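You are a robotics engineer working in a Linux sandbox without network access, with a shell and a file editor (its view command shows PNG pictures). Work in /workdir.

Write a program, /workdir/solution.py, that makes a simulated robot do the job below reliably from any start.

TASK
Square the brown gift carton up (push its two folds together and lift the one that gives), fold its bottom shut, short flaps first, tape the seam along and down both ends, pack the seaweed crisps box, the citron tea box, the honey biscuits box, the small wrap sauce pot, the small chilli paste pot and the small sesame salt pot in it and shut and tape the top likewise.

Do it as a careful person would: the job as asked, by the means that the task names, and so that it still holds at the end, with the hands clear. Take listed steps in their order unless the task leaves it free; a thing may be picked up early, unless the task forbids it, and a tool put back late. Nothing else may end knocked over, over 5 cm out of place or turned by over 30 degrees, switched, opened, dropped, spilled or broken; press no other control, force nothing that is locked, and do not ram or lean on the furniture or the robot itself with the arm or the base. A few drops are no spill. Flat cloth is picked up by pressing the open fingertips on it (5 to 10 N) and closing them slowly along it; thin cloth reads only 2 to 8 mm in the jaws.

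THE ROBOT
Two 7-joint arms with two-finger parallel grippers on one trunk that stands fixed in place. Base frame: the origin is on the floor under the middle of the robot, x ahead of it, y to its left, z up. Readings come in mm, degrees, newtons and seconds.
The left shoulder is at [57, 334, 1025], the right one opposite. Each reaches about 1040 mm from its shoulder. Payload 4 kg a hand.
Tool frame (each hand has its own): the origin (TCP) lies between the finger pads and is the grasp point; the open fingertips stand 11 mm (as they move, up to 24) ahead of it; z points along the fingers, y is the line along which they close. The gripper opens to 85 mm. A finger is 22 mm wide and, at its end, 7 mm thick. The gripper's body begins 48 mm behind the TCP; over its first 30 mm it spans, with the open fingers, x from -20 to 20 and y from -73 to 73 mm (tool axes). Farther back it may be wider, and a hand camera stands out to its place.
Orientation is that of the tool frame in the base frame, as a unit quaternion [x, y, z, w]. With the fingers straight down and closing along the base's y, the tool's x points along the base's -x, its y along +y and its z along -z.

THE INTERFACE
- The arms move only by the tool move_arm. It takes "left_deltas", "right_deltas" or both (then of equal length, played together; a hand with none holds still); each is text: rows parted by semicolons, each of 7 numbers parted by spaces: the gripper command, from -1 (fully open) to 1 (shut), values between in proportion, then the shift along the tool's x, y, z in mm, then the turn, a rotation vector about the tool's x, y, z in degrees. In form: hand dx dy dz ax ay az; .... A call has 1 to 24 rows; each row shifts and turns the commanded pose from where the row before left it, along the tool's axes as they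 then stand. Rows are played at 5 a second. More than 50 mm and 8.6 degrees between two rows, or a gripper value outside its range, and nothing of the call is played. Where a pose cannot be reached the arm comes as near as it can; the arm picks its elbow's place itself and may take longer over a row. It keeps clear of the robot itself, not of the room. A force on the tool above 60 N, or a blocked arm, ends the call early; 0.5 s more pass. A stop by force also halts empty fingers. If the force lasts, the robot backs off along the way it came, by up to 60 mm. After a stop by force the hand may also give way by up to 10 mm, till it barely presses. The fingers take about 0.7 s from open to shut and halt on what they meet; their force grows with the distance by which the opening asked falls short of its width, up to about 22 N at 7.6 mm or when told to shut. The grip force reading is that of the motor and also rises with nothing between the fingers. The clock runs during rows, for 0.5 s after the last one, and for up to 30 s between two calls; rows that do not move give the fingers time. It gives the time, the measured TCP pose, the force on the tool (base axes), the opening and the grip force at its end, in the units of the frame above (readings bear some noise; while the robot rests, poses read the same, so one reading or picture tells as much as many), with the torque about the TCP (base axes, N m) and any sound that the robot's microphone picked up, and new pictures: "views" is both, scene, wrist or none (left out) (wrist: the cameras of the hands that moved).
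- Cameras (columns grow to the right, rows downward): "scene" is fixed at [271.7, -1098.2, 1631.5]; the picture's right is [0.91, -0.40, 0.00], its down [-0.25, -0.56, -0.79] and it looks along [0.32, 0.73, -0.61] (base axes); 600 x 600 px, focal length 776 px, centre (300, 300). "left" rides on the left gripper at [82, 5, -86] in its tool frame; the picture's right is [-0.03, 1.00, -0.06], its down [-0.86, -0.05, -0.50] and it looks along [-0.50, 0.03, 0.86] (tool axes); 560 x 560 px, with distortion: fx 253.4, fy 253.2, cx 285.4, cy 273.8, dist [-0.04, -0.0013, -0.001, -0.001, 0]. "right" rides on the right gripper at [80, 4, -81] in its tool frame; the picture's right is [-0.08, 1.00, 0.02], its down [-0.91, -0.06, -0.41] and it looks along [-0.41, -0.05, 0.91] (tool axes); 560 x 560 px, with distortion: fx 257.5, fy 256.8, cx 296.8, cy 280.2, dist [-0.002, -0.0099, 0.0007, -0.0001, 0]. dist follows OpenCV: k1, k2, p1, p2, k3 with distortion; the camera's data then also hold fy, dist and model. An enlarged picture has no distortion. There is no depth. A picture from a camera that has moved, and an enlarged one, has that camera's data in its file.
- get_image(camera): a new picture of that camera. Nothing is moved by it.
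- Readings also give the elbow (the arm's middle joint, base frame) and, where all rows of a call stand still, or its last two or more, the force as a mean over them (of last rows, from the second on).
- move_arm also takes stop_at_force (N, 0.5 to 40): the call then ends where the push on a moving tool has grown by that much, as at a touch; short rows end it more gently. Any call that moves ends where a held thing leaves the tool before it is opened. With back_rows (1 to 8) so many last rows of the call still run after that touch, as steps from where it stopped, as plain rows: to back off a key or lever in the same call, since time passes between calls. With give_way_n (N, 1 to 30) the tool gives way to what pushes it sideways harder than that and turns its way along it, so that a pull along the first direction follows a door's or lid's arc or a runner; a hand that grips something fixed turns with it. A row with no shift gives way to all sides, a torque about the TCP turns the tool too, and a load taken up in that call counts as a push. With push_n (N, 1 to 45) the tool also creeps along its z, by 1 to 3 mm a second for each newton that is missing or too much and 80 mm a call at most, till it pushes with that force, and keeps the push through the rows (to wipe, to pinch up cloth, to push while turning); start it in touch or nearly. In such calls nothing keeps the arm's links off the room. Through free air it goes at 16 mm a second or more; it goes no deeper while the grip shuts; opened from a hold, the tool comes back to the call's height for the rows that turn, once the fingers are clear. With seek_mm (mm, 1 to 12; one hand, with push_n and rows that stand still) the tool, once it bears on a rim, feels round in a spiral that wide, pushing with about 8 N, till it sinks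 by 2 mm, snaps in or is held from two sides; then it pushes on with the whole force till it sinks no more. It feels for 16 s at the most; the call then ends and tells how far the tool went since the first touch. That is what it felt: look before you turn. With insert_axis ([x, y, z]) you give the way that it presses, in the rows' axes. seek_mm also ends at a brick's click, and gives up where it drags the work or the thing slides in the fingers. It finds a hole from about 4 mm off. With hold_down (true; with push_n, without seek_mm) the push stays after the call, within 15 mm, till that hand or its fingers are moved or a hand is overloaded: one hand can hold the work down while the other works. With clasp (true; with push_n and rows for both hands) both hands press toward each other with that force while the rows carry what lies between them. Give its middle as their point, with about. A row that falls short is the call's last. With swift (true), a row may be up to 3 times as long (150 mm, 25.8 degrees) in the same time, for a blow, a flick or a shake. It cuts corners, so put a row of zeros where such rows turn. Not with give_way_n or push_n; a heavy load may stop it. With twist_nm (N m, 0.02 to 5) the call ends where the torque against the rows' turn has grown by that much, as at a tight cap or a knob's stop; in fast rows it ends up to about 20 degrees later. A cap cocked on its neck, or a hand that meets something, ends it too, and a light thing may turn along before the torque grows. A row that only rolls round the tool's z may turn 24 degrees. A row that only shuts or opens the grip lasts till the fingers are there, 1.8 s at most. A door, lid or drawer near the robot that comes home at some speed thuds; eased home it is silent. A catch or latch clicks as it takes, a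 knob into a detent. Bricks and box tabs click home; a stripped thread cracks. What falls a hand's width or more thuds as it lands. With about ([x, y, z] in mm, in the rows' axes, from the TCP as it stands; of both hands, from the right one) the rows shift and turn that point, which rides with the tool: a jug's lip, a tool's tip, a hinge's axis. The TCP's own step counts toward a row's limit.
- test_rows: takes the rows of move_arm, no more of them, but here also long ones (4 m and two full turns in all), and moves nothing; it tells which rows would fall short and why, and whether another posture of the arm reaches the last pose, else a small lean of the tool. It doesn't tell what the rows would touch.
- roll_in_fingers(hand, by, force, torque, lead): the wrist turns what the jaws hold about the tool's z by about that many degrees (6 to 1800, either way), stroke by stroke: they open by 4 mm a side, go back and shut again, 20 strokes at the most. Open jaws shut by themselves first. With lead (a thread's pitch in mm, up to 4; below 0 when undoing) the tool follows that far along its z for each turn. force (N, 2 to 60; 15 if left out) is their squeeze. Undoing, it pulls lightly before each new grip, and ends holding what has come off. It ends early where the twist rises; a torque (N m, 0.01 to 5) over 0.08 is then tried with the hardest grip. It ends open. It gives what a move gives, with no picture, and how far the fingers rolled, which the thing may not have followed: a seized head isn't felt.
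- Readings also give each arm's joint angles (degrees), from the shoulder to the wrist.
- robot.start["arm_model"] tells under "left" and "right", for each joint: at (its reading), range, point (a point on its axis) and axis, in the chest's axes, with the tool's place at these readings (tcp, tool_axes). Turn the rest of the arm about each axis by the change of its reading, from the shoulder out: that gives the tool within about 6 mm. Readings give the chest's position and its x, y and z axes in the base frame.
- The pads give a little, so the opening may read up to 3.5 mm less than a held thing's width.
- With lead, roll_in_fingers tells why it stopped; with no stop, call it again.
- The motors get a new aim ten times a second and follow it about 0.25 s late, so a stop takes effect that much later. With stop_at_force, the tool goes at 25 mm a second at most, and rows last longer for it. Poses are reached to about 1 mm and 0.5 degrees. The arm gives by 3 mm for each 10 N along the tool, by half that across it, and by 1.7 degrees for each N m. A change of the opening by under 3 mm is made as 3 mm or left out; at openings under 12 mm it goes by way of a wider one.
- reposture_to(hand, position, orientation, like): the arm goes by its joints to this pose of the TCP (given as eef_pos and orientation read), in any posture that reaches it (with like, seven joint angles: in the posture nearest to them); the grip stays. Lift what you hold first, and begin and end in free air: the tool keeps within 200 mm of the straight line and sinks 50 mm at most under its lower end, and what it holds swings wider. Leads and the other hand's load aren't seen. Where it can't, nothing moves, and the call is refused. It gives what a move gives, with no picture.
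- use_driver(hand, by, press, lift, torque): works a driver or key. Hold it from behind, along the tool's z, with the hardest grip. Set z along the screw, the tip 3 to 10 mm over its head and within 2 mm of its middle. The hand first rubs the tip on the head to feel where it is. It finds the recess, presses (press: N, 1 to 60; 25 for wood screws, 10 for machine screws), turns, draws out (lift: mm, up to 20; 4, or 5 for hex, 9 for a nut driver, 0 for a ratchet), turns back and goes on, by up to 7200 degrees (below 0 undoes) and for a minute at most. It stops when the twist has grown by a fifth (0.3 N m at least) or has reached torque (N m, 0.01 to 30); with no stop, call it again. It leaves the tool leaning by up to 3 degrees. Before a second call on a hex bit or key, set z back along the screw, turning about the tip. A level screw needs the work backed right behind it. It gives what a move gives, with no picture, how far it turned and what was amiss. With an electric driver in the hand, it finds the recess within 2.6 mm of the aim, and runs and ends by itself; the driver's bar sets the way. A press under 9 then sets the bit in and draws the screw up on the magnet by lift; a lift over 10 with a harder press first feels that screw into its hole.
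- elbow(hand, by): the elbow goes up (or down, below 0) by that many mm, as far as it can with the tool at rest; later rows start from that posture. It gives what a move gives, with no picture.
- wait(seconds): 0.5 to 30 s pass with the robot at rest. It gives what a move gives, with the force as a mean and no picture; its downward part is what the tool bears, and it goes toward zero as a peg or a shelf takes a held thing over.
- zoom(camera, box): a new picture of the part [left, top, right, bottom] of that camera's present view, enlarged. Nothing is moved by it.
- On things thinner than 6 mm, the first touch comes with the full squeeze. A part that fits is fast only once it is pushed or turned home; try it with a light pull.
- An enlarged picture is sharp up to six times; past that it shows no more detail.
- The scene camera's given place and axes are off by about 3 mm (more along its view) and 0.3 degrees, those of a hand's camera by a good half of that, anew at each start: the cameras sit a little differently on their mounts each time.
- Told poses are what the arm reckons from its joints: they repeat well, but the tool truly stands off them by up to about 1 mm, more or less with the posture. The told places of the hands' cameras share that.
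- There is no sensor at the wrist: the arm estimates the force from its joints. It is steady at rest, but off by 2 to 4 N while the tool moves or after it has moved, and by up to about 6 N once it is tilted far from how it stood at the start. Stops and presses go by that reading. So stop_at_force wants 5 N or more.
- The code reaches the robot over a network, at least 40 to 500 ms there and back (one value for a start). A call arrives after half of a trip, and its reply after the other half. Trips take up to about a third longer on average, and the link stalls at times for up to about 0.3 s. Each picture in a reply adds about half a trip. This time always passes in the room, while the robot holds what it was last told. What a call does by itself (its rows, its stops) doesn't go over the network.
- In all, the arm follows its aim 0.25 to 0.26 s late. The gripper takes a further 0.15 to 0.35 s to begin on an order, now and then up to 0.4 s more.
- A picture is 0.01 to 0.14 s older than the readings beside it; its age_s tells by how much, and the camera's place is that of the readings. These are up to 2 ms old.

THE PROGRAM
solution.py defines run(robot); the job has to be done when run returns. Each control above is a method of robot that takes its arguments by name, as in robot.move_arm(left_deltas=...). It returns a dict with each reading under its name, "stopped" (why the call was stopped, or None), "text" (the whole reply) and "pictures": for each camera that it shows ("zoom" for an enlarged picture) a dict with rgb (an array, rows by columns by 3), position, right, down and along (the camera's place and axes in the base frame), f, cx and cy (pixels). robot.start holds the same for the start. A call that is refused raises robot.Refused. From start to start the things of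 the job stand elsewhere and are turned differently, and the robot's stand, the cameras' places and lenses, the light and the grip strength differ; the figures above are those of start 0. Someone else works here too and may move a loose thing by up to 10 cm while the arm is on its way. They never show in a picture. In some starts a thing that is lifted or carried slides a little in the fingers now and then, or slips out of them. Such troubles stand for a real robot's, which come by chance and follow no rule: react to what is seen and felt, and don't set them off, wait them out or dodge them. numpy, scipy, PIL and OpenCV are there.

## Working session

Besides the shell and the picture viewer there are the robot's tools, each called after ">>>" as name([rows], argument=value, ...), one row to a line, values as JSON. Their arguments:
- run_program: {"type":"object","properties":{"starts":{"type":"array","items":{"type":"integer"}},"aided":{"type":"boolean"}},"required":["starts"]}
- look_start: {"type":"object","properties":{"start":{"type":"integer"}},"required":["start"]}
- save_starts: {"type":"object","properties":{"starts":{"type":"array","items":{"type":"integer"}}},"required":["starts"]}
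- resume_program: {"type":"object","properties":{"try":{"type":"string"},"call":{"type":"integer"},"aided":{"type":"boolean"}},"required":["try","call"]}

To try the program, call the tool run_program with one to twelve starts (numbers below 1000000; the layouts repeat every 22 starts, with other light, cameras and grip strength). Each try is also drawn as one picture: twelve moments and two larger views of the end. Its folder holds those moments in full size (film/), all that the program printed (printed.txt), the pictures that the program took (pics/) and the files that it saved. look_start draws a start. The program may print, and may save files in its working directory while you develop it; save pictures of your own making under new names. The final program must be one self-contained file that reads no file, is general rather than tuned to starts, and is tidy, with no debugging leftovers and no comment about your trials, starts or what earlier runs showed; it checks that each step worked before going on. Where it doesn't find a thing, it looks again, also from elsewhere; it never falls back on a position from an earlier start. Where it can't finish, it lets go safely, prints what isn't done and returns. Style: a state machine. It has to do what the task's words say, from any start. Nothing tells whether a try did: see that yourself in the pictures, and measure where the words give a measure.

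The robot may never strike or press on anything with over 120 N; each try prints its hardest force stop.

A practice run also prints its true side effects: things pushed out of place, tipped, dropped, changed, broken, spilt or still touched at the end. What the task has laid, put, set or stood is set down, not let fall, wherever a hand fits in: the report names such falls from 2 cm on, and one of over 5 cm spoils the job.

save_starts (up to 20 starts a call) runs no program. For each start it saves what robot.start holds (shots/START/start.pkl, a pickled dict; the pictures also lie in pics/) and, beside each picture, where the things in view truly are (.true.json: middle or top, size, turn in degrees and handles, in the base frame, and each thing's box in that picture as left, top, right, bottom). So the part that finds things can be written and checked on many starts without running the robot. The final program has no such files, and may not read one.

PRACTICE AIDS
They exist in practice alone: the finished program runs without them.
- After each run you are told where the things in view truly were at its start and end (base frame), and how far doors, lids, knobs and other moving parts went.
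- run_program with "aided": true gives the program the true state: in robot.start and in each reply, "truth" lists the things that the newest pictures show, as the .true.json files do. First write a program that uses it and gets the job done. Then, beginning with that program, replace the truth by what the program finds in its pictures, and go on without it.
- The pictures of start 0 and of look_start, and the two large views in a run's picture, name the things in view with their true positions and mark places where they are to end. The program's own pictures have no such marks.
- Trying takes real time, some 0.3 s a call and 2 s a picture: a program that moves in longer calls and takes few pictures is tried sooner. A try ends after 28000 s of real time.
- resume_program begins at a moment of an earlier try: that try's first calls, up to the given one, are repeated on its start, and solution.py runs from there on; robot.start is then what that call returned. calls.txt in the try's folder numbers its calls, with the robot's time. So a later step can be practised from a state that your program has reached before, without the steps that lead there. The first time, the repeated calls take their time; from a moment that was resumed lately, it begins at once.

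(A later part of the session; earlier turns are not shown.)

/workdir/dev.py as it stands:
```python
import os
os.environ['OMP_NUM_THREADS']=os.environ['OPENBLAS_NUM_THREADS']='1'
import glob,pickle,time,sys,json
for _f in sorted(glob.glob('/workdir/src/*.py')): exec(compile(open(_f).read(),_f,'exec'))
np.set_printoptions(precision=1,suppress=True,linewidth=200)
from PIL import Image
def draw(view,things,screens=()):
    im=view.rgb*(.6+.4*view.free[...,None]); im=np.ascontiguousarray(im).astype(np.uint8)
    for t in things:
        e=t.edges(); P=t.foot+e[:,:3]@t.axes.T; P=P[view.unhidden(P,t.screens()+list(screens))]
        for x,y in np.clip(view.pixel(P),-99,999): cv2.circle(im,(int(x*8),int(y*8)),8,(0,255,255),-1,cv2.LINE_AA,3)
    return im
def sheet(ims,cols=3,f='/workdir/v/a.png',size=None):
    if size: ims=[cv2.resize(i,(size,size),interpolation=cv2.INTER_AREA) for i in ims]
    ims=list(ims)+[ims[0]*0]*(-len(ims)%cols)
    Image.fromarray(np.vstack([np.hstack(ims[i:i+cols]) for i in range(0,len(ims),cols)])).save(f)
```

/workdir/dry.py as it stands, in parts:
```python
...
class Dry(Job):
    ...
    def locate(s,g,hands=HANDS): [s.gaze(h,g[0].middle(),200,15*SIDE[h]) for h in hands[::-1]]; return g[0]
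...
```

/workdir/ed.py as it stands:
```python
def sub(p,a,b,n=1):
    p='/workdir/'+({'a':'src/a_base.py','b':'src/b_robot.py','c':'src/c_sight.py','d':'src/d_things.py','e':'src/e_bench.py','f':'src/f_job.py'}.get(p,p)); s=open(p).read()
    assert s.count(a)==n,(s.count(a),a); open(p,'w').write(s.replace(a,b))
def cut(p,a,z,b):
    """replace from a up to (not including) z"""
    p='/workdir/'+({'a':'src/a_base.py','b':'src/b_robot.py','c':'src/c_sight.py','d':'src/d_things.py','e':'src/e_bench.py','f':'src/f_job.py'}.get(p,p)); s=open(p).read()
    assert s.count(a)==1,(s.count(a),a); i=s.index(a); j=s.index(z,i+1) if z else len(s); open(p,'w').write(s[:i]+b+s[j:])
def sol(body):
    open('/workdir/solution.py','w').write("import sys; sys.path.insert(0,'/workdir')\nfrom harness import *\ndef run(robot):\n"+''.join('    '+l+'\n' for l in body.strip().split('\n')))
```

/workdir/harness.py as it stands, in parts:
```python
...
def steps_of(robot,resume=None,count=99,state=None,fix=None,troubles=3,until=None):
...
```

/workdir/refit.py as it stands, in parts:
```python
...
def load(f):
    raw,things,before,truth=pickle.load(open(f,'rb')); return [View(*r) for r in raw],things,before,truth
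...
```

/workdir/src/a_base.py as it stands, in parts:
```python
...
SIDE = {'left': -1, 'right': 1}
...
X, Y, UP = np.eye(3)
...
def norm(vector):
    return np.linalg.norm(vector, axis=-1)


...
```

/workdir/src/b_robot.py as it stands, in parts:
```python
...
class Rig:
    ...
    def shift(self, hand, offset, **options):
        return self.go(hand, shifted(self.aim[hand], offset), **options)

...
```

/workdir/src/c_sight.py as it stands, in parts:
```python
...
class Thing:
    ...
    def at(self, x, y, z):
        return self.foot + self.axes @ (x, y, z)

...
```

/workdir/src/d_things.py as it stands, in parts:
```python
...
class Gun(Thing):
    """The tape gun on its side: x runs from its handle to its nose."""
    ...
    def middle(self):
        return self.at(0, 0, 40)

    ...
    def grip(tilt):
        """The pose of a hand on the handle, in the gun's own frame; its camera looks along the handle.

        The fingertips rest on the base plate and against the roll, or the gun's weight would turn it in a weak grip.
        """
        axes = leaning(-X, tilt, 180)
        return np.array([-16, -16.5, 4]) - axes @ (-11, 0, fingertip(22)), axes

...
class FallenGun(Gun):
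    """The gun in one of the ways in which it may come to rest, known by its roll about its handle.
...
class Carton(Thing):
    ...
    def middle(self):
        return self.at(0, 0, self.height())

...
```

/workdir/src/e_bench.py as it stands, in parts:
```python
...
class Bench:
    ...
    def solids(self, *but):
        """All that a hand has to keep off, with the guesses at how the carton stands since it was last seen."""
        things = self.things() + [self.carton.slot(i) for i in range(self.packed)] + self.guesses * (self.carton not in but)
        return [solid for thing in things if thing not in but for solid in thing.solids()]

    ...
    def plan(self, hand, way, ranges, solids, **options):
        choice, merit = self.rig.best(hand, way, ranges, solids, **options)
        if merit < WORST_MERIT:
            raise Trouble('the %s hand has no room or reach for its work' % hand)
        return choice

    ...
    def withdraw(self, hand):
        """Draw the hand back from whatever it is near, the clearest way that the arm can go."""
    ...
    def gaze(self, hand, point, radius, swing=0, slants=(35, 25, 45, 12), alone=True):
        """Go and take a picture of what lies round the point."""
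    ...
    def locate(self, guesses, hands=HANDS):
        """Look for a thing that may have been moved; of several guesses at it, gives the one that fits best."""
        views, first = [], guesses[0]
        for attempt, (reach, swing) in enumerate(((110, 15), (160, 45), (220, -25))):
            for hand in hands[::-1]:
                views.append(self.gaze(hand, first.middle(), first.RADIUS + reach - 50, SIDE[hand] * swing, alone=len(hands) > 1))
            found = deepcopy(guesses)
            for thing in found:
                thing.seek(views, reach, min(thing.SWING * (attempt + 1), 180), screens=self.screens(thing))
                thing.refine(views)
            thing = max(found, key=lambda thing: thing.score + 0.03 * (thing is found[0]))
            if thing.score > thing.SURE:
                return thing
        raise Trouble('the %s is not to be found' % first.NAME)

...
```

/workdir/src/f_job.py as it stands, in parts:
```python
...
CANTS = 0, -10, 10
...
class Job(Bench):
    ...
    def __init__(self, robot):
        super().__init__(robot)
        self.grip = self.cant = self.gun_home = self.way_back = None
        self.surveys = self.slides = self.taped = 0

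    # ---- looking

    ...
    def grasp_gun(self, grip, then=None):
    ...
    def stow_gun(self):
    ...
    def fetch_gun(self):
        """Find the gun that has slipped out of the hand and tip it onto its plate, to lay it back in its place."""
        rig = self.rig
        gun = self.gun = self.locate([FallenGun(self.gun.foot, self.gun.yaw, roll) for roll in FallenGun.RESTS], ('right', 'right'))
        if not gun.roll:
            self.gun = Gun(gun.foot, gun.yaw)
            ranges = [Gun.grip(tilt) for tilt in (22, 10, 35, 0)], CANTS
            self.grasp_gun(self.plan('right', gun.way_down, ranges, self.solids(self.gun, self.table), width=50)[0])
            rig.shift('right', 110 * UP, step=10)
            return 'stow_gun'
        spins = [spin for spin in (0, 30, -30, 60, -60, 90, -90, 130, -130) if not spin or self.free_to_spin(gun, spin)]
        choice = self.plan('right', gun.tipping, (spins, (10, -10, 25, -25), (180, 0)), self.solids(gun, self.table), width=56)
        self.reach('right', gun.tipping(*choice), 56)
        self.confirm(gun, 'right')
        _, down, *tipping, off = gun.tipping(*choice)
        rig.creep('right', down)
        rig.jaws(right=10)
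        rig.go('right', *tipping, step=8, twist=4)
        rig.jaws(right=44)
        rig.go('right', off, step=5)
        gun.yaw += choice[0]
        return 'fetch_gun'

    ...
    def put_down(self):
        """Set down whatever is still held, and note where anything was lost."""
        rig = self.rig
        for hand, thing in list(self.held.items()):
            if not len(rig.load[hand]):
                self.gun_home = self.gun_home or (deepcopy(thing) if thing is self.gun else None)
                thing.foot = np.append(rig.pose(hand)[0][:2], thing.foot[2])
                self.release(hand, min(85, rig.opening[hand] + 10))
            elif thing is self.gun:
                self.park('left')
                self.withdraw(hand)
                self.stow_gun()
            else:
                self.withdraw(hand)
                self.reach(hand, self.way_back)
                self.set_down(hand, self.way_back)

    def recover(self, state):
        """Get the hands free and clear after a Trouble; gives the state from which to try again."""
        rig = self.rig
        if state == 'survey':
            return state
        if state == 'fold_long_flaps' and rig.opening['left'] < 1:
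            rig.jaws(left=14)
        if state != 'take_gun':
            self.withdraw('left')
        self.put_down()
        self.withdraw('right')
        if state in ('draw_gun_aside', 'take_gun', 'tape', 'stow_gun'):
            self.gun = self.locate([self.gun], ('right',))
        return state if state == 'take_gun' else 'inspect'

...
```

```bash
cd /workdir && cat src/b_robot.py && cat harness.py && cat ed.py && cat dry.py
```

```text
# ---------------------------------------------------------------- the robot

EYE = np.array([81, 4, -83])
NO_BALLS = np.empty((0, 4))
WORST_MERIT = -70


def fingertip(width):
    """How far the fingertips stand ahead of the TCP at this opening."""
    return np.sqrt(57.15 ** 2 - (width / 2 - 5) ** 2) - 32.6


def touching(point, axes, push, width=0):
    """The pose in which the fingertips, centred on the point, reach just as far as it along the push."""
    lead = 11 * abs(axes[:, 0] @ push) + (width / 2 + 7) * abs(axes[:, 1] @ push)
    return point - lead * push - fingertip(width) * axes[:, 2], axes


def hand_balls(width):
    """Balls that fill the gripper, its camera and the wrist, in the tool frame."""
    pad, tip = width / 2, fingertip(width)
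    knuckle, joint = np.array([pad + 25, tip - 50]), np.array([55 + pad / 6, -63 - 0.565 * pad])
    half = [(x, pad + 3.5, tip - 3.5, 3.5) for x in (-7.5, 7.5)]
    half += [(x, pad + 6.5, tip - back, 6.5) for x in (-4.5, 4.5) for back in (12, 22, 32)]
    half += [(x, *place, 8) for x in (-7, 7) for place in np.linspace(knuckle, joint, 4)]
    half += [(0, pad + 14, tip - 44, 11), (0, 18, -68, 20), (0, 35, -85, 20), (45, 20, -156, 28)]
    half += [(-41, 8, -94, 13), (-41, 8, -112, 13)]
    middle = [(0, 0, -108, 38), (85, 0, -101, 22), (62, 0, -132, 18), (58, 0, -156, 24)]
    middle += [(0, 0, -back, 47) for back in (150, 190, 230, 270)]
    return np.array(half + [(x, -y, z, r) for x, y, z, r in half] + middle, float)


class Arm:
    """Kinematics of one arm; postures are rows of joint angles in radians."""

    def __init__(self, model, chest):
        self.rest = np.radians(model['at'])
        self.low, self.high = np.radians(model['range']).T
        self.low[:3], self.high[[0, 2]] = np.radians([-130, -30, -140]), np.radians([130, 140])
        self.points, self.tcp = np.array(model['point']) + chest, np.array(model['tcp']) + chest
        self.axes, self.shoulder = unit(model['axis']), self.points[1]
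        self.tool = Rotation.from_matrix(np.array(model['tool_axes']).T).as_matrix()
        self.cross = np.array([np.cross(np.eye(3), axis) for axis in self.axes])

    def stretch(self, pose):
        """By how much the wrist would lie beyond the arm's reach."""
        return norm(pose[0] - 310 * pose[1][..., 2] - self.shoulder) - 728

    def forward(self, postures):
        """Tool positions, tool rotations, joint places and joint axes."""
        change = (np.atleast_2d(postures) - self.rest)[..., None, None]
        spins = np.eye(3) + np.sin(change) * self.cross + (1 - np.cos(change)) * (self.cross @ self.cross)
        rotation, offset = np.tile(np.eye(3), (len(change), 1, 1)), 0.0
        places, axes = np.empty((2, len(change), 7, 3))
        for i in range(7):
            places[:, i], axes[:, i] = rotation @ self.points[i] + offset, rotation @ self.axes[i]
            rotation = rotation @ spins[:, i]
            offset = places[:, i] - rotation @ self.points[i]
        return rotation @ self.tcp + offset, rotation @ self.tool, places, axes

    def solve(self, postures, pose, rounds):
        """Draw the postures to the pose; gives them and how far each falls short."""
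        for left in range(rounds, -1, -1):
            tool, rotation, places, axes = self.forward(postures)
            spin = Rotation.from_matrix(pose[1] @ rotation.transpose(0, 2, 1)).as_rotvec()
            error = np.hstack([(pose[0] - tool) / 300, spin])
            if not left or norm(error).max() < 1e-3:
                return postures, 300 * norm(error)
            jacobian = np.concatenate([np.cross(axes, tool[:, None] - places) / 300, axes], 2)
            damped = jacobian.transpose(0, 2, 1) @ jacobian + 2e-3 * np.eye(6)
            move = (jacobian @ np.linalg.solve(damped, error[..., None]))[..., 0]
            postures = postures + move * np.minimum(1, 0.5 / (np.abs(move).max(1, keepdims=True) + 1e-9))

    def ease(self, postures, short, flipped=False):
        """Degrees to spare before a joint's end, a stretched elbow, a locked wrist or a low elbow."""
        spare = np.degrees(np.minimum(postures - self.low, self.high - postures)).min(1)
        elbow_height = self.forward(postures)[2][:, 3, 2] - self.shoulder[2]
        bends = np.degrees(np.abs(postures))
        wrist = np.hypot(np.where(flipped, 0, bends[:, 5]), 0.25 * (bends[:, 4] - 90))
        spare = np.min([spare, bends[:, 3] - 15, wrist + 3, (elbow_height + 40) / 6], 0)
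        return np.where(short < 3, np.minimum(spare, 30), -50 - short)

    def follow(self, poses, seeds=None):
        """Ways of the joints through the poses, and the ease of each, the easiest first."""
        if seeds is None:
            seeds = np.random.default_rng(0).uniform([-1.5, .2, -1.5, .5, -3, -2, -3], [1.5, 1.4, 1.5, 2.2, 3, 2, 3], (90, 7))
        postures, short = self.solve(np.atleast_2d(seeds), poses[0], 35)
        postures = (postures + np.pi) % (2 * np.pi) - np.pi
        ease = self.ease(postures, short)
        keep = np.argsort(-ease)[:max(1, (ease > 0).sum())]
        ways, ease = [postures[keep]], ease[keep]
        for pose in fill_in([poses], 50, 14)[0]:
            postures, short = self.solve(ways[-1], pose, 5)
            ways.append(postures)
            ease = np.minimum(ease, self.ease(postures, short, postures[:, 5] * ways[-2][:, 5] < 0))
        order = np.argsort(-ease)
        return np.stack(ways, 1)[order], ease[order]

    def balls(self, postures, hand):
        """Balls that fill the arm and the hand at each posture."""
        tool, rotation, places, _ = self.forward(postures)
        links = np.concatenate([np.linspace(places[:, a], places[:, b], 7, axis=1) for a, b in ((1, 3), (3, 5))], 1)
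        links = np.concatenate([links, np.full(links.shape[:2] + (1,), 56.0)], 2)
        return np.concatenate([links, carried(hand, tool, rotation)], 1)


class Rig:
    """The two arms: what they were told, what they read, and how they get about."""

    def __init__(self, robot):
        self.robot, self.start, self.reading = robot, robot.start, dict(robot.start)
        chest = np.array(robot.start['chest position'])
        self.arm = {h: Arm(robot.start['arm_model'][h], chest) for h in HANDS}
        self.trunk = block(chest - 500 * UP, (300, 900, 960))
        self.aim = {h: self.pose(h) for h in HANDS}
        self.opening = {h: self.width(h) for h in HANDS}
        self.load = dict.fromkeys(HANDS, NO_BALLS)

    def call(self, name, **arguments):
        reply = getattr(self.robot, name)(**arguments)
        self.reading.update(reply)
        return reply

    def pose(self, hand):
        rotation = Rotation.from_quat(self.reading[hand + '_orientation']).as_matrix()
        return np.array(self.reading[hand + '_eef_pos'], float), rotation

    def posture(self, hand):
        return np.radians(self.reading[hand + '_joint angles'])

    def width(self, hand):
        return float(np.clip(self.reading[hand + '_width'], 0, 85))

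    def force(self, hand):
        return np.array(self.reading[hand + '_wrist_force'], float)

    def lag(self, hand, point=np.zeros(3)):
        """How far a point of the tool is held back from its aim: a fine measure of contact."""
        (position, axes), (aim, aim_axes) = self.pose(hand), self.aim[hand]
        return position + axes @ point - aim - aim_axes @ point

    def hand(self, hand):
        return np.vstack([hand_balls(self.width(hand)), self.load[hand]])

    def balls(self, hand):
        return self.arm[hand].balls(self.posture(hand), self.hand(hand))[0]

    def swept(self, hand, poses, seeds=None):
        """Balls that fill the arm all along the poses."""
        way = self.arm[hand].follow(poses, seeds)[0][0]
        picks = np.unique(np.linspace(0, len(way) - 1, 6).astype(int))
        return self.arm[hand].balls(way[picks], self.hand(hand)).reshape(-1, 4)

    def move(self, paths, step=25, twist=7, rest=0, stop_at_force=None):
        """Lead the hands through their lists of poses, by at most step and twist a row.

        With stop_at_force it tells whether the move ended at a touch; any other early end is a Trouble.
        """
        filled = fill_in([[self.aim[h]] + list(path) for h, path in paths.items()], step, twist)
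        paths = {hand: path + path[-1:] * rest for hand, path in zip(paths, filled)}
        while any(paths.values()):
            arguments = {hand + '_deltas': self.rows(hand, path[:24]) for hand, path in paths.items()}
            reply = self.call('move_arm', **arguments, **({'stop_at_force': stop_at_force} if stop_at_force else {}))
            why, played = reply['stopped'] or ('out of reach' in reply['text'] and 'a pose was out of reach'), 24
            if why:
                touched, aims = 'as was asked' in why, dict(self.aim)
                self.aim.update({h: self.pose(h) for h in (paths if touched else HANDS)})
                if touched:
                    return True
                self.heed(why, [h for h in HANDS if h + ' hand' in why])
                played, count = int(re.search(r'\d+|$', why).group() or 24), max(map(len, paths.values()))
                paths = {hand: paths.get(hand, [aims[hand]] * count) for hand in HANDS}
                played = min(played, count - 1)
            paths = {hand: path[played:] for hand, path in paths.items()}
        return False

    def heed(self, why, hands):
        """Raise a stop as a Trouble, unless fingers that only rested on something have lost touch with it."""
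        if 'held thing' not in why:
            raise Trouble(why)
        for hand in hands:
            if len(self.load[hand]):
                self.load[hand] = NO_BALLS
                raise Trouble('the %s hand has lost what it held' % hand)

    def rows(self, hand, poses):
        """The text that leads the hand's aim through the poses."""
        changes = map(pose_change, [self.aim[hand]] + poses, poses)
        self.aim[hand] = poses[-1]
        return ';'.join(' '.join('%.4f' % value for value in (1 - self.opening[hand] / 42.5, *shift, *spin)) for shift, spin in changes)

    def go(self, hand, *poses, **options):
        return self.move({hand: poses}, **options)

    def shift(self, hand, offset, **options):
        return self.go(hand, shifted(self.aim[hand], offset), **options)

    def touch(self, hand, offset, force=7):
        """Feel along the offset; gives the pose at the touch."""
        if not self.shift(hand, offset, step=2.5, stop_at_force=force):
            raise Trouble('the %s hand felt nothing where it should have' % hand)
        return self.pose(hand)

    def creep(self, hand, pose):
        """Go to the pose, but stop short at anything that is in the way."""
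        if self.go(hand, pose, step=5, stop_at_force=9):
            raise Trouble('the %s hand met something on its way' % hand)

    def bear(self, hand, push, depth, point=np.zeros(3), loose=False):
        """Push on till the tool is held back by that depth, at about a newton a millimetre, or a loose thing slides."""
        held = -np.inf
        for _ in range(7):
            before, held = held, -self.lag(hand, point) @ push
            if abs(depth - held) < 1 or loose and 0.6 * depth < held < before + 0.2 < depth:
                return
            self.shift(hand, (depth - held) * push, step=3)
        if held < 0.6 * depth:
            raise Trouble('the %s hand finds nothing to press on' % hand)

    def jaws(self, **widths):
        widths = {h: width for h, width in widths.items() if abs(width - self.opening[h]) > 0.5}
        if widths:
            self.opening.update(widths)
            self.move({h: [self.aim[h]] for h in widths})

    def nip(self, hand, width):
        """Close lightly on something frail: much more than a millimetre under its width the jaws would crush it."""
        for squeeze in (0.7, 0.8, 0.9, 1, 1, 1.1):
            self.jaws(**{hand: width + 4})
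            self.jaws(**{hand: width - squeeze})
            if self.grip_force(hand) > 0.65:
                return True
        return False

    def grip_force(self, hand):
        """The mean of a few readings; a single one is too noisy for a light grip."""
        return np.mean([self.call('wait', seconds=0.5)[hand + '_gripper_force'] for _ in range(3)])

    def squeeze(self, hand, width, by):
        """Ask for less than the width; tells whether the fingers were halted near it."""
        self.jaws(**{hand: width - by})
        return abs(self.width(hand) - width) < 5.5

    def room(self, hand, postures, solids):
        """The arm's distances from each solid, the trunk and the other arm: a column for each posture."""
        balls = self.arm[hand].balls(postures, self.hand(hand))
        trunk = gap_to_solids(balls[:, 5:], [self.trunk]) + 20
        return np.vstack([gaps_to_solids(balls, solids), trunk, gap_to_balls(balls, self.balls(OTHER[hand])) - 10])

    def best(self, hand, way, ranges, solids, width=0, wanted=12, others=None, fussy=2):
        """The arguments for way() that give the clearest and easiest poses, and their merit (0 at best).

        Each range lists the values of one argument, the preferred ones first.
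        """
        arm, rated = self.arm[hand], []
        balls = np.vstack([hand_balls(width), self.load[hand]])
        for ranked in product(*map(enumerate, ranges)):
            ranks, choice = zip(*ranked)
            poses = way(*choice)
            if max(map(arm.stretch, poses)) < 0:
                swept = carried(balls, *map(np.array, zip(*poses[:1] + fill_in([poses], 15, 10)[0])))
                gap = gap_to_solids(swept, solids).min()
                gap = gap if others is None else min(gap, gap_to_balls(swept, others).min() - 10)
                rated.append((2 * min(gap - wanted, 0) + 8 * min(gap, 0) - fussy * sum(ranks), choice, poses))
        winner = None, -np.inf
        for merit, choice, poses in sorted(rated, key=lambda entry: -entry[0])[:25]:
            if merit > max(winner[1] + 1, -90):
                ways, ease = arm.follow(poses)
                if others is not None and ease[0] > 0:
                    ease = [min(e, gap_to_balls(arm.balls(w[::2], NO_BALLS), others).min() - 15) for w, e in zip(ways, ease)]
                merit += min(max(ease) - 18, 0)
                if max(ease) > 1 and merit > winner[1]:
                    winner = choice, merit
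        return winner

    def approach(self, hand, poses, solids, others=None, then=None):
        """Bring the hand to the first pose, in a posture from which it can go through the others, and then on to more."""
        arm, now = self.arm[hand], self.posture(hand)
        ways, ease = arm.follow(poses)
        ways, ease = ways[ease > 0], ease[ease > 0]
        others = self.balls(OTHER[hand]) if others is None else others
        if len(ways):
            room = np.array([gap_to_balls(arm.balls(way[::2], NO_BALLS), others).min() for way in ways])
            elbow = np.array([arm.forward(way)[2][:, 3, 2].min() for way in ways])
< truncated lines 285-332 >
...ion[i])
                if reply['stopped']:
                    self.heed(reply['stopped'], [hand])
                    continue
            except self.robot.Refused:
                if i - here > 3:
                    stops.insert(0, (here + i) // 2)
                    continue
                self.go(hand, *zip(tool[here + 1:i + 1], rotation[here + 1:i + 1]))
            here = stops.pop(0)

    @staticmethod
    def waypoints(way, tool):
        """Cut a way into pieces that are straight for the joints and nearly so for the tool."""
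        first = 0
        for i in range(2, len(way)):
            bend = np.abs(np.linspace(way[first], way[i], i + 1 - first) - way[first:i + 1]).max()
            stray = norm(np.linspace(tool[first], tool[i], i + 1 - first) - tool[first:i + 1]).max()
            sag = min(tool[first, 2], tool[i, 2]) - tool[first:i + 1, 2].min()
            if bend > 0.01 or stray > 140 or sag > 30:
                first = i - 1
                yield first
        yield len(way) - 1

    def view(self, hand, centre=None, radius=0, masked=True):
        """A picture from the hand's camera, enlarged to what lies within the radius of the centre."""
        lens = self.start['pictures'][hand]
        box = [0, 0, *lens['rgb'].shape[1::-1]]
        if centre is not None:
            position, axes = self.pose(hand)
            start = Rotation.from_quat(self.start[hand + '_orientation']).as_matrix()
            ray = start @ axes.T @ (centre - position) + self.start[hand + '_eef_pos'] - lens['position']
            depth = max(ray @ lens['along'], 1)
            half = int(np.clip(lens['f'] * radius * norm(ray) / depth ** 2, 50, box[2] / 2))
            spot = lens['f'] * np.array([ray @ lens['right'], ray @ lens['down']]) / depth + (lens['cx'], lens['cy'])
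            column, row = np.clip(spot, half, box[2] - half).astype(int).tolist()
            box = [column - half, row - half, column + half, row + half]
        picture = self.call('zoom', camera=hand, box=box)['pictures']['zoom']
        return View(picture, np.vstack([self.balls(h) for h in HANDS]) if masked else NO_BALLS)


# dev harness: logging, overlays, checkpoints
from dev import *
import dev,traceback
T0=time.time(); N=[0]; TRUTH={}; FRESH=[]; SPENT=Counter()
def log(*a): print(re.sub(r'(?<=\[) +| +(?=\])|(?<=\S ) +','',' '.join(map(str,a))),file=open('log.txt','a'))
_call=Rig.call
def call(s,name,**k):
    t=time.time()
    try: r=_call(s,name,**k)
    except s.robot.Refused as e: log('   REFUSED',name,k.get('hand'),str(e)[:200]); N[0]-=1; raise
    finally: N[0]+=1; SPENT[name]+=time.time()-t
    line=[f'{x.name}:{x.lineno}' for x in traceback.extract_stack() if 'f_job' in x.filename or 'solution' in x.filename][-1:]
    heard=[l for l in r['text'].split('\n') if l.startswith('heard')]
    hs=[h for h in HANDS if h+'_deltas' in k or k.get('hand')==h]
    print(N[0],name[:4],*line,*[f"{h[0]} p{s.pose(h)[0]} lag{s.lag(h) if name=='move_arm' else ''} F{s.force(h)} w{s.width(h):.1f}/{s.reading[h+'_gripper_force']} q{np.degrees(s.posture(h)).round().astype(int)}" for h in hs],*heard,r.get('stopped') or '',file=open('moves.txt','a'))
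    if heard: log('  ',N[0],*line,*heard)
    if r.get('truth') and name=='zoom':
        FRESH[:]=[t['name'].replace('brown gift ','') for t in r['truth']]; TRUTH.update(zip(FRESH,r['truth']))
    return r
Rig.call=call
_vi=View.__init__
def vi(s,p,b): _vi(s,p,b); s.raw=(p,b); s.n=N[0]
View.__init__=vi
def angles(): return ' '.join(''.join(w[0] for w in k.split()[1:3])+'=%g'%TRUTH[k]['now'] for k in sorted(FRESH,key=lambda k:k.split()[:0:-1]) if abs(TRUTH[k].get('now',0))>1.5 and 'back wall' not in k)
def error(t):
    if not FRESH: return ''
    if isinstance(t,Carton):
        for a,b in(('carton left wall','carton right wall'),('carton','carton back wall')):
            if a in FRESH and b in FRESH: return 'err %s '%(t.middle()-(np.array(TRUTH[a]['centre'])+TRUTH[b]['centre'])/2)+angles()
        return angles()
    if isinstance(t,FlatCarton) and 'carton' in FRESH: C=TRUTH['carton']; return 'err %s'%(t.foot-C['centre']-80*heading(C['yaw'])+2*UP)
    C=[TRUTH[k] for k in FRESH if k.endswith(t.NAME) and 'goal' not in k]
    if C: C=min(C,key=lambda c:norm(t.foot-c['centre'])); return 'err %s %.0f'%(t.foot-[*C['centre'][:2],C['foot_top_z'][0]],(t.yaw-C['yaw']+90)%180-90)
    return ''
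VIEWS=[]; _view=Rig.view
def view(s,*a,**k): VIEWS.append(_view(s,*a,**k)); return VIEWS[-1]
Rig.view=view
def keep(tag,things,before=None):
    if VIEWS:
        sheet([draw(v,things) for v in VIEWS],len(VIEWS),'o_%03d_%s.jpg'%(N[0],tag))
        pickle.dump(([v.raw for v in VIEWS],things,before,{k:TRUTH[k] for k in FRESH}),open('v_%03d_%s.pkl'%(N[0],tag),'wb'))
    VIEWS.clear()
def say(tag,t): log('  ',N[0],tag,t.NAME,t.foot,'%.1f'%t.yaw,'s=%.2f'%t.score,*['%s=%.0f'%(k[0],v) for k,v in t.angle.items() if abs(v)>1.5],error(t))
LAST=[None]; _seek=Thing.seek
def seek(s,*a,**k): LAST[0]=s; return _seek(s,*a,**k)
Thing.seek=seek
def wrap(name):
    f=getattr(Bench,name)
    def g(s,t,*a,**k):
        VIEWS.clear(); before=deepcopy(t); r=None
        try: r=f(s,t,*a,**k); return r
        finally: o=r if isinstance(r,Thing) else LAST[0]; say(name,o); keep(name,[o],before)
    setattr(Bench,name,g)
wrap('locate'); wrap('confirm')
_ip=Job.is_packed
def ip(s,v):
    r=_ip(s,v); say('packed %s'%r,LAST[0]); VIEWS[:]=[v]; keep('packed',[LAST[0]]); return r
Job.is_packed=ip
def restore(robot,folder,n):
    job,state=pickle.load(open(f'/workdir/runs/{folder}/ck_{n:03d}.pkl','rb')); job.rig.robot=robot; N[0]=n; return job,state
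def checkpoint(job,state):
    robot,job.rig.robot=job.rig.robot,None; pickle.dump((job,state),open('ck_%03d.pkl'%N[0],'wb')); job.rig.robot=robot
    log(N[0],state.upper(),'t=%.0f real=%.0f'%(job.rig.reading['time'],time.time()-T0))
def steps_of(robot,resume=None,count=99,state=None,fix=None,troubles=3,until=None):
    job,st=restore(robot,*resume) if resume else (Job(robot),'survey'); state=state or st
    if fix: fix(job)
    failed=state.startswith('!'); state=state.strip('!'); visits=Counter()
    while state and count and state!=until:
        checkpoint(job,'!'*failed+state); count-=1; was=state; visits[state,job.taped,job.packed]+=1
        if visits[state,job.taped,job.packed]>(14 if state=='inspect' else 7): break
        try: state,failed=job.recover(state) if failed else getattr(job,state)(),False
        except Exception as e:
            log('FAILED',N[0],repr(e)[:150],*[f'{x.name}:{x.lineno}' for x in traceback.extract_tb(e.__traceback__)][1:]); failed=True; troubles-=1
            if not troubles or not isinstance(e,(Trouble,robot.Refused)): break
        finally:
            if was=='survey':
                log('  survey',*['%s %.2f'%(t.NAME[-3:],t.score)+(' '+error(t) if error(t) and max(map(abs,map(float,re.findall(r'-?[\d.]+',error(t))[:3])))>3 else '') for t in job.things()])
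            keep(was,job.things())
    checkpoint(job,'!'*failed+(state or 'end'))
    return job
def probe(job,tag='',cams=('scene',),save=False):
    rig=job.rig; seen={}
    for c in cams:
        r=rig.call('get_image',camera=c); seen.update({t['name'].replace('brown gift ',''):t for t in r['truth']})
        if save: Image.fromarray(r['pictures'][c]['rgb']).save('p_%03d_%s.jpg'%(N[0],c))
    FRESH[:]=list(seen); TRUTH.update(seen); C=job.carton; A=C.axes
    at=''
    for k in('carton','carton back wall'):
        if k in seen: at+=' %s'%((np.array(seen[k]['centre'])-C.foot)@A)+(' y%.0f'%(seen[k]['yaw']-C.yaw) if k=='carton' else '')
    log('  P',N[0],tag,angles(),at,*[f"{h[0]} lag{rig.lag(h)@A} F{rig.force(h)@A}" for h in HANDS])
def stepwise(job,cams=('scene',),every=3):
    """every listed pose becomes a call of its own, followed by a probe"""
    mv=Rig.move
    def move(s,paths,**k):
        n=len(list(paths.values())[0])
        for i in range(0,n,every):
            r=mv(s,{h:list(p)[i:i+every] for h,p in paths.items()},**k)
            if max(norm(s.lag(h)) for h in HANDS)>1.6: probe(job,[x.lineno for x in traceback.extract_stack() if 'f_job' in x.filename][-1],cams)
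        return r
    Rig.move=move
def gunshot(job,tag=''):
    rig=job.rig; v=rig.view('right'); VIEWS.pop(); p,A=rig.pose('right'); g,G=job.grip; R=A@G.T; o=p-R@g; t=TRUTH.get('red tape gun')
    c,h=[(np.array(x)-o)@R for x in (t['centre'],t['handles'][0])]
    pickle.dump((v.raw,(p,A),job.grip,c,h),open('g_%03d.pkl'%N[0],'wb'))
    log('  G',N[0],tag,c,h,'th%.1f'%np.degrees(np.arctan2(h[2]-c[2],c[0]-h[0])),rig.reading['right_gripper_force'])
_sg=Gun.seen_grip
def sg(v,pose,grip):
    try: return _sg(v,pose,grip)
    finally:
        t=TRUTH.get('red tape gun'); th=''; c=h=None
        if t: R=pose[1]@grip[1].T; c,h=[(np.array(x)-pose[0])@R+grip[0] for x in (t['centre'],t['handles'][0])]; th='true %s %.1f'%(c,np.degrees(np.arctan2(h[2]-c[2],c[0]-h[0])))
        pickle.dump((v.raw,pose,grip,c,h),open('g_%03d.pkl'%N[0],'wb')); log('  ',N[0],'grip',Gun.note[0],'s=%.2f'%Gun.note[1],th)
Gun.seen_grip=staticmethod(sg)
def sub(p,a,b,n=1):
    p='/workdir/'+({'a':'src/a_base.py','b':'src/b_robot.py','c':'src/c_sight.py','d':'src/d_things.py','e':'src/e_bench.py','f':'src/f_job.py'}.get(p,p)); s=open(p).read()
    assert s.count(a)==n,(s.count(a),a); open(p,'w').write(s.replace(a,b))
def cut(p,a,z,b):
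    """replace from a up to (not including) z"""
    p='/workdir/'+({'a':'src/a_base.py','b':'src/b_robot.py','c':'src/c_sight.py','d':'src/d_things.py','e':'src/e_bench.py','f':'src/f_job.py'}.get(p,p)); s=open(p).read()
    assert s.count(a)==1,(s.count(a),a); i=s.index(a); j=s.index(z,i+1) if z else len(s); open(p,'w').write(s[:i]+b+s[j:])
def sol(body):
    open('/workdir/solution.py','w').write("import sys; sys.path.insert(0,'/workdir')\nfrom harness import *\ndef run(robot):\n"+''.join('    '+l+'\n' for l in body.strip().split('\n')))
# kinematic dry run of the whole job on the 22 layouts
from dev import *
import dev,traceback
D=pickle.load(open('db.pkl','rb'))
class Fake:
    class Refused(Exception): pass
    def __init__(s,n):
        s.start=pickle.load(open(f'shots/{n}/start.pkl','rb')); c=np.array(s.start['chest position'])
        s.arm={h:Arm(s.start['arm_model'][h],c) for h in HANDS}; s.q={h:np.radians(s.start[h+'_joint angles'])[None] for h in HANDS}
        s.p={h:(np.array(s.start[h+'_eef_pos']),Rotation.from_quat(s.start[h+'_orientation']).as_matrix()) for h in HANDS}; s.w=dict(left=85,right=85); s.n=Counter(); s.floor=dict(left=0,right=0); s.gap=999; s.ease=99
    def rep(s,text=''):
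        r=dict(stopped=None,text=text)
        for h in HANDS: r.update({h+'_eef_pos':s.p[h][0],h+'_orientation':Rotation.from_matrix(s.p[h][1]).as_quat(),h+'_joint angles':np.degrees(s.q[h][0]),h+'_width':max(s.w[h],s.floor[h]),h+'_wrist_force':[0,0,0],h+'_gripper_force':1})
        return r
    def move_arm(s,**k):
        s.n['move']+=1; R={h:np.array([r.split() for r in k[h+'_deltas'].split(';')],float) for h in HANDS if h+'_deltas' in k}
        for i in range(len(list(R.values())[0])):
            for h in R:
                r=R[h][i]; p,A=s.p[h]; s.p[h]=(p+A@r[1:4],A@Rotation.from_rotvec(np.radians(r[4:])).as_matrix()); s.w[h]=(1-r[0])*42.5
                if s.w[h]>s.floor[h]+5: s.floor[h]=0
                s.q[h],e=s.arm[h].solve(s.q[h],s.p[h],8); e=s.arm[h].ease(s.q[h],e)[0]
                if e<s.ease: s.ease=e; s.at=(h[0],np.degrees(s.q[h][0]).astype(int).tolist(),[x.lineno for x in traceback.extract_stack() if 'f_job' in x.filename][0])
            B=[s.arm[h].balls(s.q[h],np.vstack([hand_balls(max(s.w[h],s.floor[h])),s.job.rig.load[h]]))[0] for h in HANDS]; d=norm(B[0][:,None,:3]-B[1][:,:3])-B[0][:,3:]-B[1][:,3]
            if d.min()<s.gap: s.gap=d.min(); s.pair=[int(x)-14 for x in np.unravel_index(d.argmin(),d.shape)]+[[x.lineno for x in traceback.extract_stack() if 'f_job' in x.filename][0]]
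        return s.rep()
    def reposture_to(s,hand,position,like,orientation):
        s.n['repo']+=1; s.p[hand]=(np.array(position),Rotation.from_quat(orientation).as_matrix()); s.q[hand]=np.radians(like)[None]; return s.rep()
    def elbow(s,hand,by):
        arm=s.arm[hand]; z=lambda q:arm.forward(q)[2][:,3,2]; goal=z(s.q[hand])[0]+by; rng=np.random.default_rng(0); notes.append('elbow')
        for _ in range(12):
            q,e=arm.solve(s.q[hand]+rng.normal(size=(12,7))*.04,s.p[hand],5); ok=((q>arm.low)&(q<arm.high)).all(1)
            if ok.any(): q=q[ok]; s.q[hand]=q[[np.abs(z(q)-goal).argmin()]]
        return s.rep()
    def wait(s,seconds): return s.rep()
Carton.tape_contrast=lambda *a:[1]
Rig.bear=lambda s,h,p,d,*a:a and s.shift(h,p*7*(abs(p[2])<.5))
def touch(s,hand,offset,force=7):
    d=norm(offset); s.shift(hand,unit(offset)*{35:14.5,25:6,22:9}.get(round(d),d/2)); return s.pose(hand)
Rig.touch=touch; Rig.view=lambda s,*a,**k:None
DROOP=float(os.environ.get('DROOP',0)); Gun.seen_grip=staticmethod(lambda v,p,g:(g[0],turn(Y,-DROOP)@g[1]))
class Dry(Job):
    def find_all_goods(s,a): s.gaze('left',s.tray.foot+40*UP,190,0,(20,35,50,5))
    def confirm(s,*a,**k): pass
    def locate(s,g,hands=HANDS): [s.gaze(h,g[0].middle(),200,15*SIDE[h]) for h in hands[::-1]]; return g[0]
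    def take(s,h,t,w): s.rig.robot.floor[h]=w; super().take(h,t,w)
    def is_packed(s,v): return True
if len(glob.glob('drystubs.py')): exec(open('drystubs.py').read())
_best=Rig.best; notes=[]
def best(s,hand,way,*a,**k):
    c,m=_best(s,hand,way,*a,**k)
    if m<LIM and state not in('pack',) and sys._getframe(1).f_code.co_name not in('merit','<genexpr>'): notes.append('%s.%s%s=%.0f'%(hand[0],way.__name__,str(c).replace(' ','').replace("'%s',"%hand,''),m))
    return c,m
Rig.best=best; LIM=-20
def go(n):
    global state
    f=Fake(n); j=f.job=Dry(f); j.__dict__.update(deepcopy(D[n])); j.table.ends=[(t.foot-j.table.foot)@j.table.axes[:,1]+m for t,m in((j.gun,-170),(j.tray,400))]; state='make_room'; out=[]; t0=time.time()
    for i in range(60):
        notes.clear(); f.gap=999; f.ease=99; t=time.time()
        try:
            nxt=getattr(j,state)()
            if state=='take_gun': out.append('b%.0f/%d'%(np.degrees(np.arcsin(j.grip[1][0,2])),j.cant))
        except Trouble as e: notes.append('TROUBLE %s @%s'%(e,[x.name+str(x.lineno) for x in traceback.extract_tb(e.__traceback__)][1:])); nxt=None
        if f.gap<((3 if "short" in state else 11) if state.startswith("fold") else 15): notes.append('armgap %.0f%s'%(f.gap,f.pair))
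        if f.ease<4: notes.append('ease %.0f%s'%(f.ease,f.at))
        if time.time()-t>12: notes.append('%.0fs'%(time.time()-t))
        if notes: out.append((state[:9]+': ' if state!='pack' else '')+' '.join(notes))
        state=nxt
        if not state or state==STOP: break
    print(n,'|'.join(out),flush=True)
STOP=None
if __name__=='__main__':
    from multiprocessing import Pool
    if sys.argv[1:] and not sys.argv[-1].isdigit(): STOP=sys.argv.pop()
    Pool(2).map(go,[int(a) for a in sys.argv[1:]] or range(22),1)
```

```bash
cd /workdir && sed -n 278,335p src/b_robot.py && cat src/c_sight.py | sed -n 60,177p && cat br.sh lg.sh build.py
```

```text
        arm, now = self.arm[hand], self.posture(hand)
        ways, ease = arm.follow(poses)
        ways, ease = ways[ease > 0], ease[ease > 0]
        others = self.balls(OTHER[hand]) if others is None else others
        if len(ways):
            room = np.array([gap_to_balls(arm.balls(way[::2], NO_BALLS), others).min() for way in ways])
            elbow = np.array([arm.forward(way)[2][:, 3, 2].min() for way in ways])
            merit = np.minimum(ease, 22) + np.minimum(room, 70) / 2 + elbow / 40
            merit -= (8 if len(self.load[hand]) else 2.5) * np.abs(ways[:, 0] - now).max(1) + np.abs(ways[:, 0, 4])
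            if then:
                later, ease = arm.follow(then)
                merit += (np.minimum(ease, 22) - 12 * np.abs(ways[:, :1] - later[:, 0]).max(2)).max(1)
            for margin, i in product((30, 12), np.argsort(-merit)[:9:3]):
                way = self.free_way(hand, now, ways[i, 0], solids, margin)
                if way is not None:
                    return self.travel(hand, way, poses[0])
        raise Trouble('the %s hand finds no free way to its work' % hand)

    def free_way(self, hand, start, goal, solids, margin):
        """Postures that lead from start to goal and keep the margin, except close to either end."""
        arm, ends = self.arm[hand], np.array([start, goal])
        room_at_ends = self.room(hand, ends, solids)

        def leg(a, b):
            return np.linspace(a, b, 3 + int(np.abs(a - b).max() / 0.06))

        def clear(postures):
            needed = (room_at_ends[:, None] - 3 + 2 * margin * np.abs(postures[:, None] - ends).max(2)).min(2)
            return (self.room(hand, postures, solids) >= np.minimum(needed, margin)).all(0)

        scatter = np.random.default_rng(0).normal(size=(120, 7)) * np.linspace(0, 0.7, 120)[:, None]
        shares = np.resize((0.5, 0.5, 0.1, 0.9), 120)[:, None]
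        vias = np.clip(start + shares * (goal - start) + scatter, arm.low + 0.1, arm.high - 0.1)
        firsts, lasts = [], []
        for via in vias[clear(vias)]:
            first, last = clear(leg(start, via)).all(), clear(leg(via, goal)).all()
            if first and last:
                return np.vstack([leg(start, via)[:-1], leg(via, goal)])
            firsts, lasts = firsts + [via] * int(first), lasts + [via] * int(last)
        for a, b in product(firsts[:6], lasts[:6]):
            if clear(leg(a, b)).all():
                return np.vstack([leg(start, a)[:-1], leg(a, b)[:-1], leg(b, goal)])
        return None

    def travel(self, hand, way, pose):
        """Go along a way of the joints to the pose; a piece that the robot refuses is halved."""
        tool, rotation = self.arm[hand].forward(way)[:2]
        tool[-1], rotation[-1] = pose
        here, stops = 0, list(self.waypoints(way, tool))
        while stops:
            i = stops[0]
            try:
                reply = self.call('reposture_to', hand=hand, position=tool[i].tolist(), like=np.degrees(way[i]).tolist(),
                                  orientation=Rotation.from_matrix(rotation[i]).as_quat().tolist())
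                self.aim[hand] = self.pose(hand) if reply['stopped'] else (tool[i], rotation[i])
                if reply['stopped']:
                    self.heed(reply['stopped'], [hand])
                    continue
    """Points along a chain of straight edges, each with its direction: rows of six numbers."""
    parts = []
    for a, b in zip(np.array(corners[:-1], float), np.array(corners[1:], float)):
        count = max(1, int(norm(b - a) / spacing))
        points = a + (b - a) * (np.arange(count)[:, None] + 0.5) / count
        parts.append(np.hstack([points, np.tile(unit(b - a), (count, 1))]))
    return np.vstack(parts)


def circle(centre, radius, spacing=7):
    angles = np.linspace(0, 360, int(2 * np.pi * radius / spacing), endpoint=False)
    return np.array([(*(centre + radius * heading(a)), *heading(a + 90)) for a in angles])


def outline(solid, spacing=9):
    """The edges of a solid, but for very short ones."""
    parts = []
    for axis in np.flatnonzero(solid.half > 5):
        count = int(np.ceil(2 * solid.half[axis] / spacing))
        grid = np.array(list(product((2 * np.arange(count) + 1) / count - 1, (-1, 1), (-1, 1))))
        points = solid.centre + np.roll(grid, axis, 1) * solid.half @ solid.axes.T
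        parts.append(np.hstack([points, np.tile(solid.axes[:, axis], (len(points), 1))]))
    return np.vstack(parts)


class Thing:
    """Something on the table: its foot point, its yaw, and its shape in its own upright frame."""
    NAME, RADIUS, SWING, BLUR, SURE = 'thing', 200, 30, 6, 0.2

    def __init__(self, foot, yaw):
        self.foot, self.yaw, self.angle, self.score = np.array(foot, float), float(yaw), {}, 0.0

    @property
    def axes(self):
        return turn(UP, self.yaw)

    def at(self, x, y, z):
        return self.foot + self.axes @ (x, y, z)

    def middle(self):
        return np.mean([solid.centre for solid in self.solids()], 0)

    def shape(self):
        """Solids that hold the thing."""
        raise NotImplementedError

    def solids(self):
        return placed(self.shape(), self.foot, self.axes)

    def edges(self):
        return np.vstack([outline(solid) for solid in self.shape()])

    def screens(self):
        """Solids that hide its own edges."""
        return self.solids()

    def rate(self, views, places, blur, screens=()):
        """For each place (x, y, z, yaw), the share of the thing's edges that the views bear out."""
        edges, axes, screens = self.edges(), self.axes, self.screens() + list(screens)
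        spins = Rotation.from_rotvec(np.radians(places[:, 3:]) * UP).as_matrix().transpose(0, 2, 1)
        total, seen, expected = np.zeros(len(places)), np.zeros(len(places)), 1
        for view in views:
            shown = edges[view.unhidden(self.foot + edges[:, :3] @ axes.T, screens)]
            shown = shown[np.random.default_rng(0).permutation(len(shown))[:max(70, 120000 // len(places))]]
            weights = norm(np.cross(unit(self.foot + shown[:, :3] @ axes.T - view.eye), shown[:, 3:] @ axes.T))
            expected += weights.sum()
            for first in range(0, len(places) if len(shown) else 0, 4000):
                part = slice(first, first + 4000)
                points = shown[:, :3] @ spins[part] + places[part, None, :3]
                total[part] += view.match(points, shown[:, 3:] @ spins[part], blur) @ weights
                seen[part] += view.read(view.free, points) @ weights
        return total / (0.7 * seen + 0.3 * expected)

    def settle(self, views, blurs=(3, 1.5, 0.7), rise=False, screens=()):
        """Move the thing to where it fits best nearby; with rise, also up or down."""
        lever = np.radians(norm(self.edges()[:, :2]).max())
        moves = np.array(list(product((0, -1, 1), (0, -1, 1), (0, -1, 1) if rise else (0,), (0, -1 / lever, 1 / lever))))
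        for blur in blurs:
            for _ in range(6):
                places = np.append(self.foot, self.yaw) + np.vstack([moves * blur / 3, moves * blur])
                scores = self.rate(views, places, blur, screens)
                best = scores.argmax()
                self.foot, self.yaw, self.score = places[best, :3], places[best, 3], scores[best]
                if best == 0:
                    break
        return self.score

    def seek(self, views, reach, swing, rise=False, screens=()):
        """Search within reach (x, y) and swing of the thing's present place."""
        blur, lever = self.BLUR, np.radians(norm(self.edges()[:, :2]).mean())
        spans = [np.unique(steps(-r, r, 1.5 * blur)) for r in np.broadcast_to(reach, 2)]
        moves = np.array(list(product(*spans, (0,), np.unique(steps(-swing, swing, 1.7 * blur / lever)))))
        starts = [np.append(self.foot, self.yaw)]
        places = starts[0] + moves
        scores = self.rate(views, places, blur, screens)
        for _ in range(4):
            starts.append(places[scores.argmax()])
            scores[norm((places - starts[-1]) * (1, 1, 1, lever)) < 3 * blur] = -9
        fits = []
        for place in starts:
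            self.foot, self.yaw = place[:3], place[3]
            self.settle(views, (0.6 * blur, 1.5), rise, screens)
            fits.append((self.score, self.foot, self.yaw))
        self.score, self.foot, self.yaw = max(fits, key=lambda fit: fit[0])
        return self.settle(views, (0.7,), rise, screens)

    def tune(self, views, name, values, blur=1.2, screens=()):
        """Set one of the thing's own angles to the value that fits best."""
        scores = []
        for self.angle[name] in values:
            scores.append(self.rate(views, np.append(self.foot, self.yaw)[None], blur, screens)[0])
        self.angle[name] = values[int(np.argmax(scores))]
        return self.angle[name]

    def refine(self, views):
        """Fit the thing's own angles, if it has any."""


#!/bin/bash
# brief log of a run: states in one line, failures in full
for d in /workdir/runs/${1}*; do echo; echo "== $(basename $d)"; awk '/^[0-9]+ /{s=tolower($2); if(s!="inspect") printf "%s:%s ",$1,substr(s,1,7); t=$3" "$4} /^FAILED/{printf "\n  %s\n",substr($0,1,230)} / grip /{printf "(%s) ",$NF} /heard/&&!/rip|snap/{printf "[%s] ",$0} END{print t}' $d/log.txt; done
#!/bin/bash
# lg.sh [run number] [from call] [to call]
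d=$(ls -d /workdir/runs/${1:-}* | tail -1)
if [ -z "$2" ]; then echo $d; [ -z "$1" ] && [ "$(cat /tmp/seen)" = "$d" ] && exit; echo $d > /tmp/seen; cut -c1-260 $d/log.txt; else awk -v a=$2 -v b=${3:-9999} '$1>=a && $1<=b' $d/moves.txt | grep -v ' zoom ' | sed -E 's/ +/ /g; s/\[ /[/g; s/ \]/]/g' | { [ -z "$Q" ] && sed -E 's/ q\[[^]]*\]//g' || cat; } | cut -c1-${W:-210}; fi
import glob,re
s='\n'.join(open(f).read().rstrip('\n')+'\n\n' for f in sorted(glob.glob('/workdir/src/*.py')))
s=re.sub(r' *Gun\.note = .*\n','',s).rstrip('\n')+'\n'
compile(s,'solution.py','exec'); open('/workdir/solution.py','w').write(s); print(len(s.split('\n')),'lines')
```

```bash
cd /workdir && cat > e1.py <<'EOF'
from ed import *
sub('f',"""        self.surveys = self.slides = self.taped = 0
""","""        self.surveys = self.slides = self.taped = 0
        self.gun_astray = False
""")
sub('e',"""            for hand in hands[::-1]:
                views.append(self.gaze(hand, first.middle(), first.RADIUS + reach - 50, SIDE[hand] * swing, alone=len(hands) > 1))""",
"""            for hand, side in zip(hands[::-1], (1, -1)):
                views.append(self.gaze(hand, first.middle(), first.RADIUS + reach - 50, side * swing, alone=len(hands) > 1))""")
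cut('f',"        gun = self.gun = self.locate([FallenGun","        spins = [spin for","""        gun = self.gun = self.locate([FallenGun(self.gun.foot, self.gun.yaw, roll) for roll in FallenGun.RESTS], ('right', 'right'))
        if not gun.roll:
            self.gun = Gun(gun.foot, gun.yaw)
            if max(norm(gun.at(x, 0, 0) - self.gun_home.at(x, 0, 0)) for x in (-100, 100)) < 22:
                self.gun_home, self.gun_astray = None, False
                return 'inspect'
            ranges = [Gun.grip(tilt) for tilt in (22, 10, 35, 0)], CANTS
            self.grasp_gun(self.plan('right', gun.way_down, ranges, self.solids(self.gun, self.table), width=50)[0])
            self.gun_astray = False
            rig.shift('right', 110 * UP, step=10)
            return 'stow_gun'
""")
cut('f',"            if not len(rig.load[hand]):\n                self.gun_home","                thing.foot = np.append","""            if thing is self.gun:
                self.gun_home, self.gun_astray = self.gun_home or deepcopy(thing), True
            if not len(rig.load[hand]):
""")
sub('f',"""                self.withdraw(hand)
                self.stow_gun()
""","""                self.withdraw(hand)
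                self.stow_gun()
                self.gun_home = deepcopy(self.gun)
""")
sub('f',"""        if state != 'take_gun':
            self.withdraw('left')
        self.put_down()
        self.withdraw('right')
        if state in ('draw_gun_aside', 'take_gun', 'tape', 'stow_gun'):
""","""        if state != 'take_gun' or self.held:
            self.withdraw('left')
        self.put_down()
        self.withdraw('right')
        if self.gun_astray:
            return 'fetch_gun'
        if state in ('draw_gun_aside', 'take_gun', 'stow_gun'):
""")
sub('dry.py',"Rig.bear=lambda s,h,p,d,*a:","Rig.bear=lambda s,h,p,d,*a,**k:")
sol("steps_of(robot,('056_start25',151),troubles=5,until='press_flaps')")
EOF
python3 e1.py; ls runs/056_start25 | grep ck_ | tr '\n' ' '; ./br.sh 056_start25
```

```text
ck_000.pkl ck_011.pkl ck_025.pkl ck_031.pkl ck_050.pkl ck_057.pkl ck_075.pkl ck_084.pkl ck_097.pkl ck_104.pkl ck_115.pkl ck_139.pkl ck_146.pkl ck_151.pkl ck_160.pkl ck_167.pkl ck_174.pkl ck_181.pkl ck_188.pkl ck_195.pkl 
== 056_start25
0:survey 11:make_ro 31:make_ro 31:open_up 57:square_ 84:roll_ov 104:fold_sh 115:fold_lo 139:take_gu 146:tape 
  FAILED 151 Trouble('the right hand has lost what it held') tape:422 reach:62 approach:285 travel:326 heed:184
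151:!tape 
  FAILED 160 Trouble('the tape gun is not to be found') recover:642 g:51 locate:114
160:!tape 
  FAILED 167 Trouble('the tape gun is not to be found') recover:642 g:51 locate:114
167:!tape 
  FAILED 174 Trouble('the tape gun is not to be found') recover:642 g:51 locate:114
174:!tape 
  FAILED 181 Trouble('the tape gun is not to be found') recover:642 g:51 locate:114
181:!tape 
  FAILED 188 Trouble('the tape gun is not to be found') recover:642 g:51 locate:114
188:!tape 
  FAILED 195 Trouble('the tape gun is not to be found') recover:642 g:51 locate:114
195:!tape 195:!tape t=480 real=603
```

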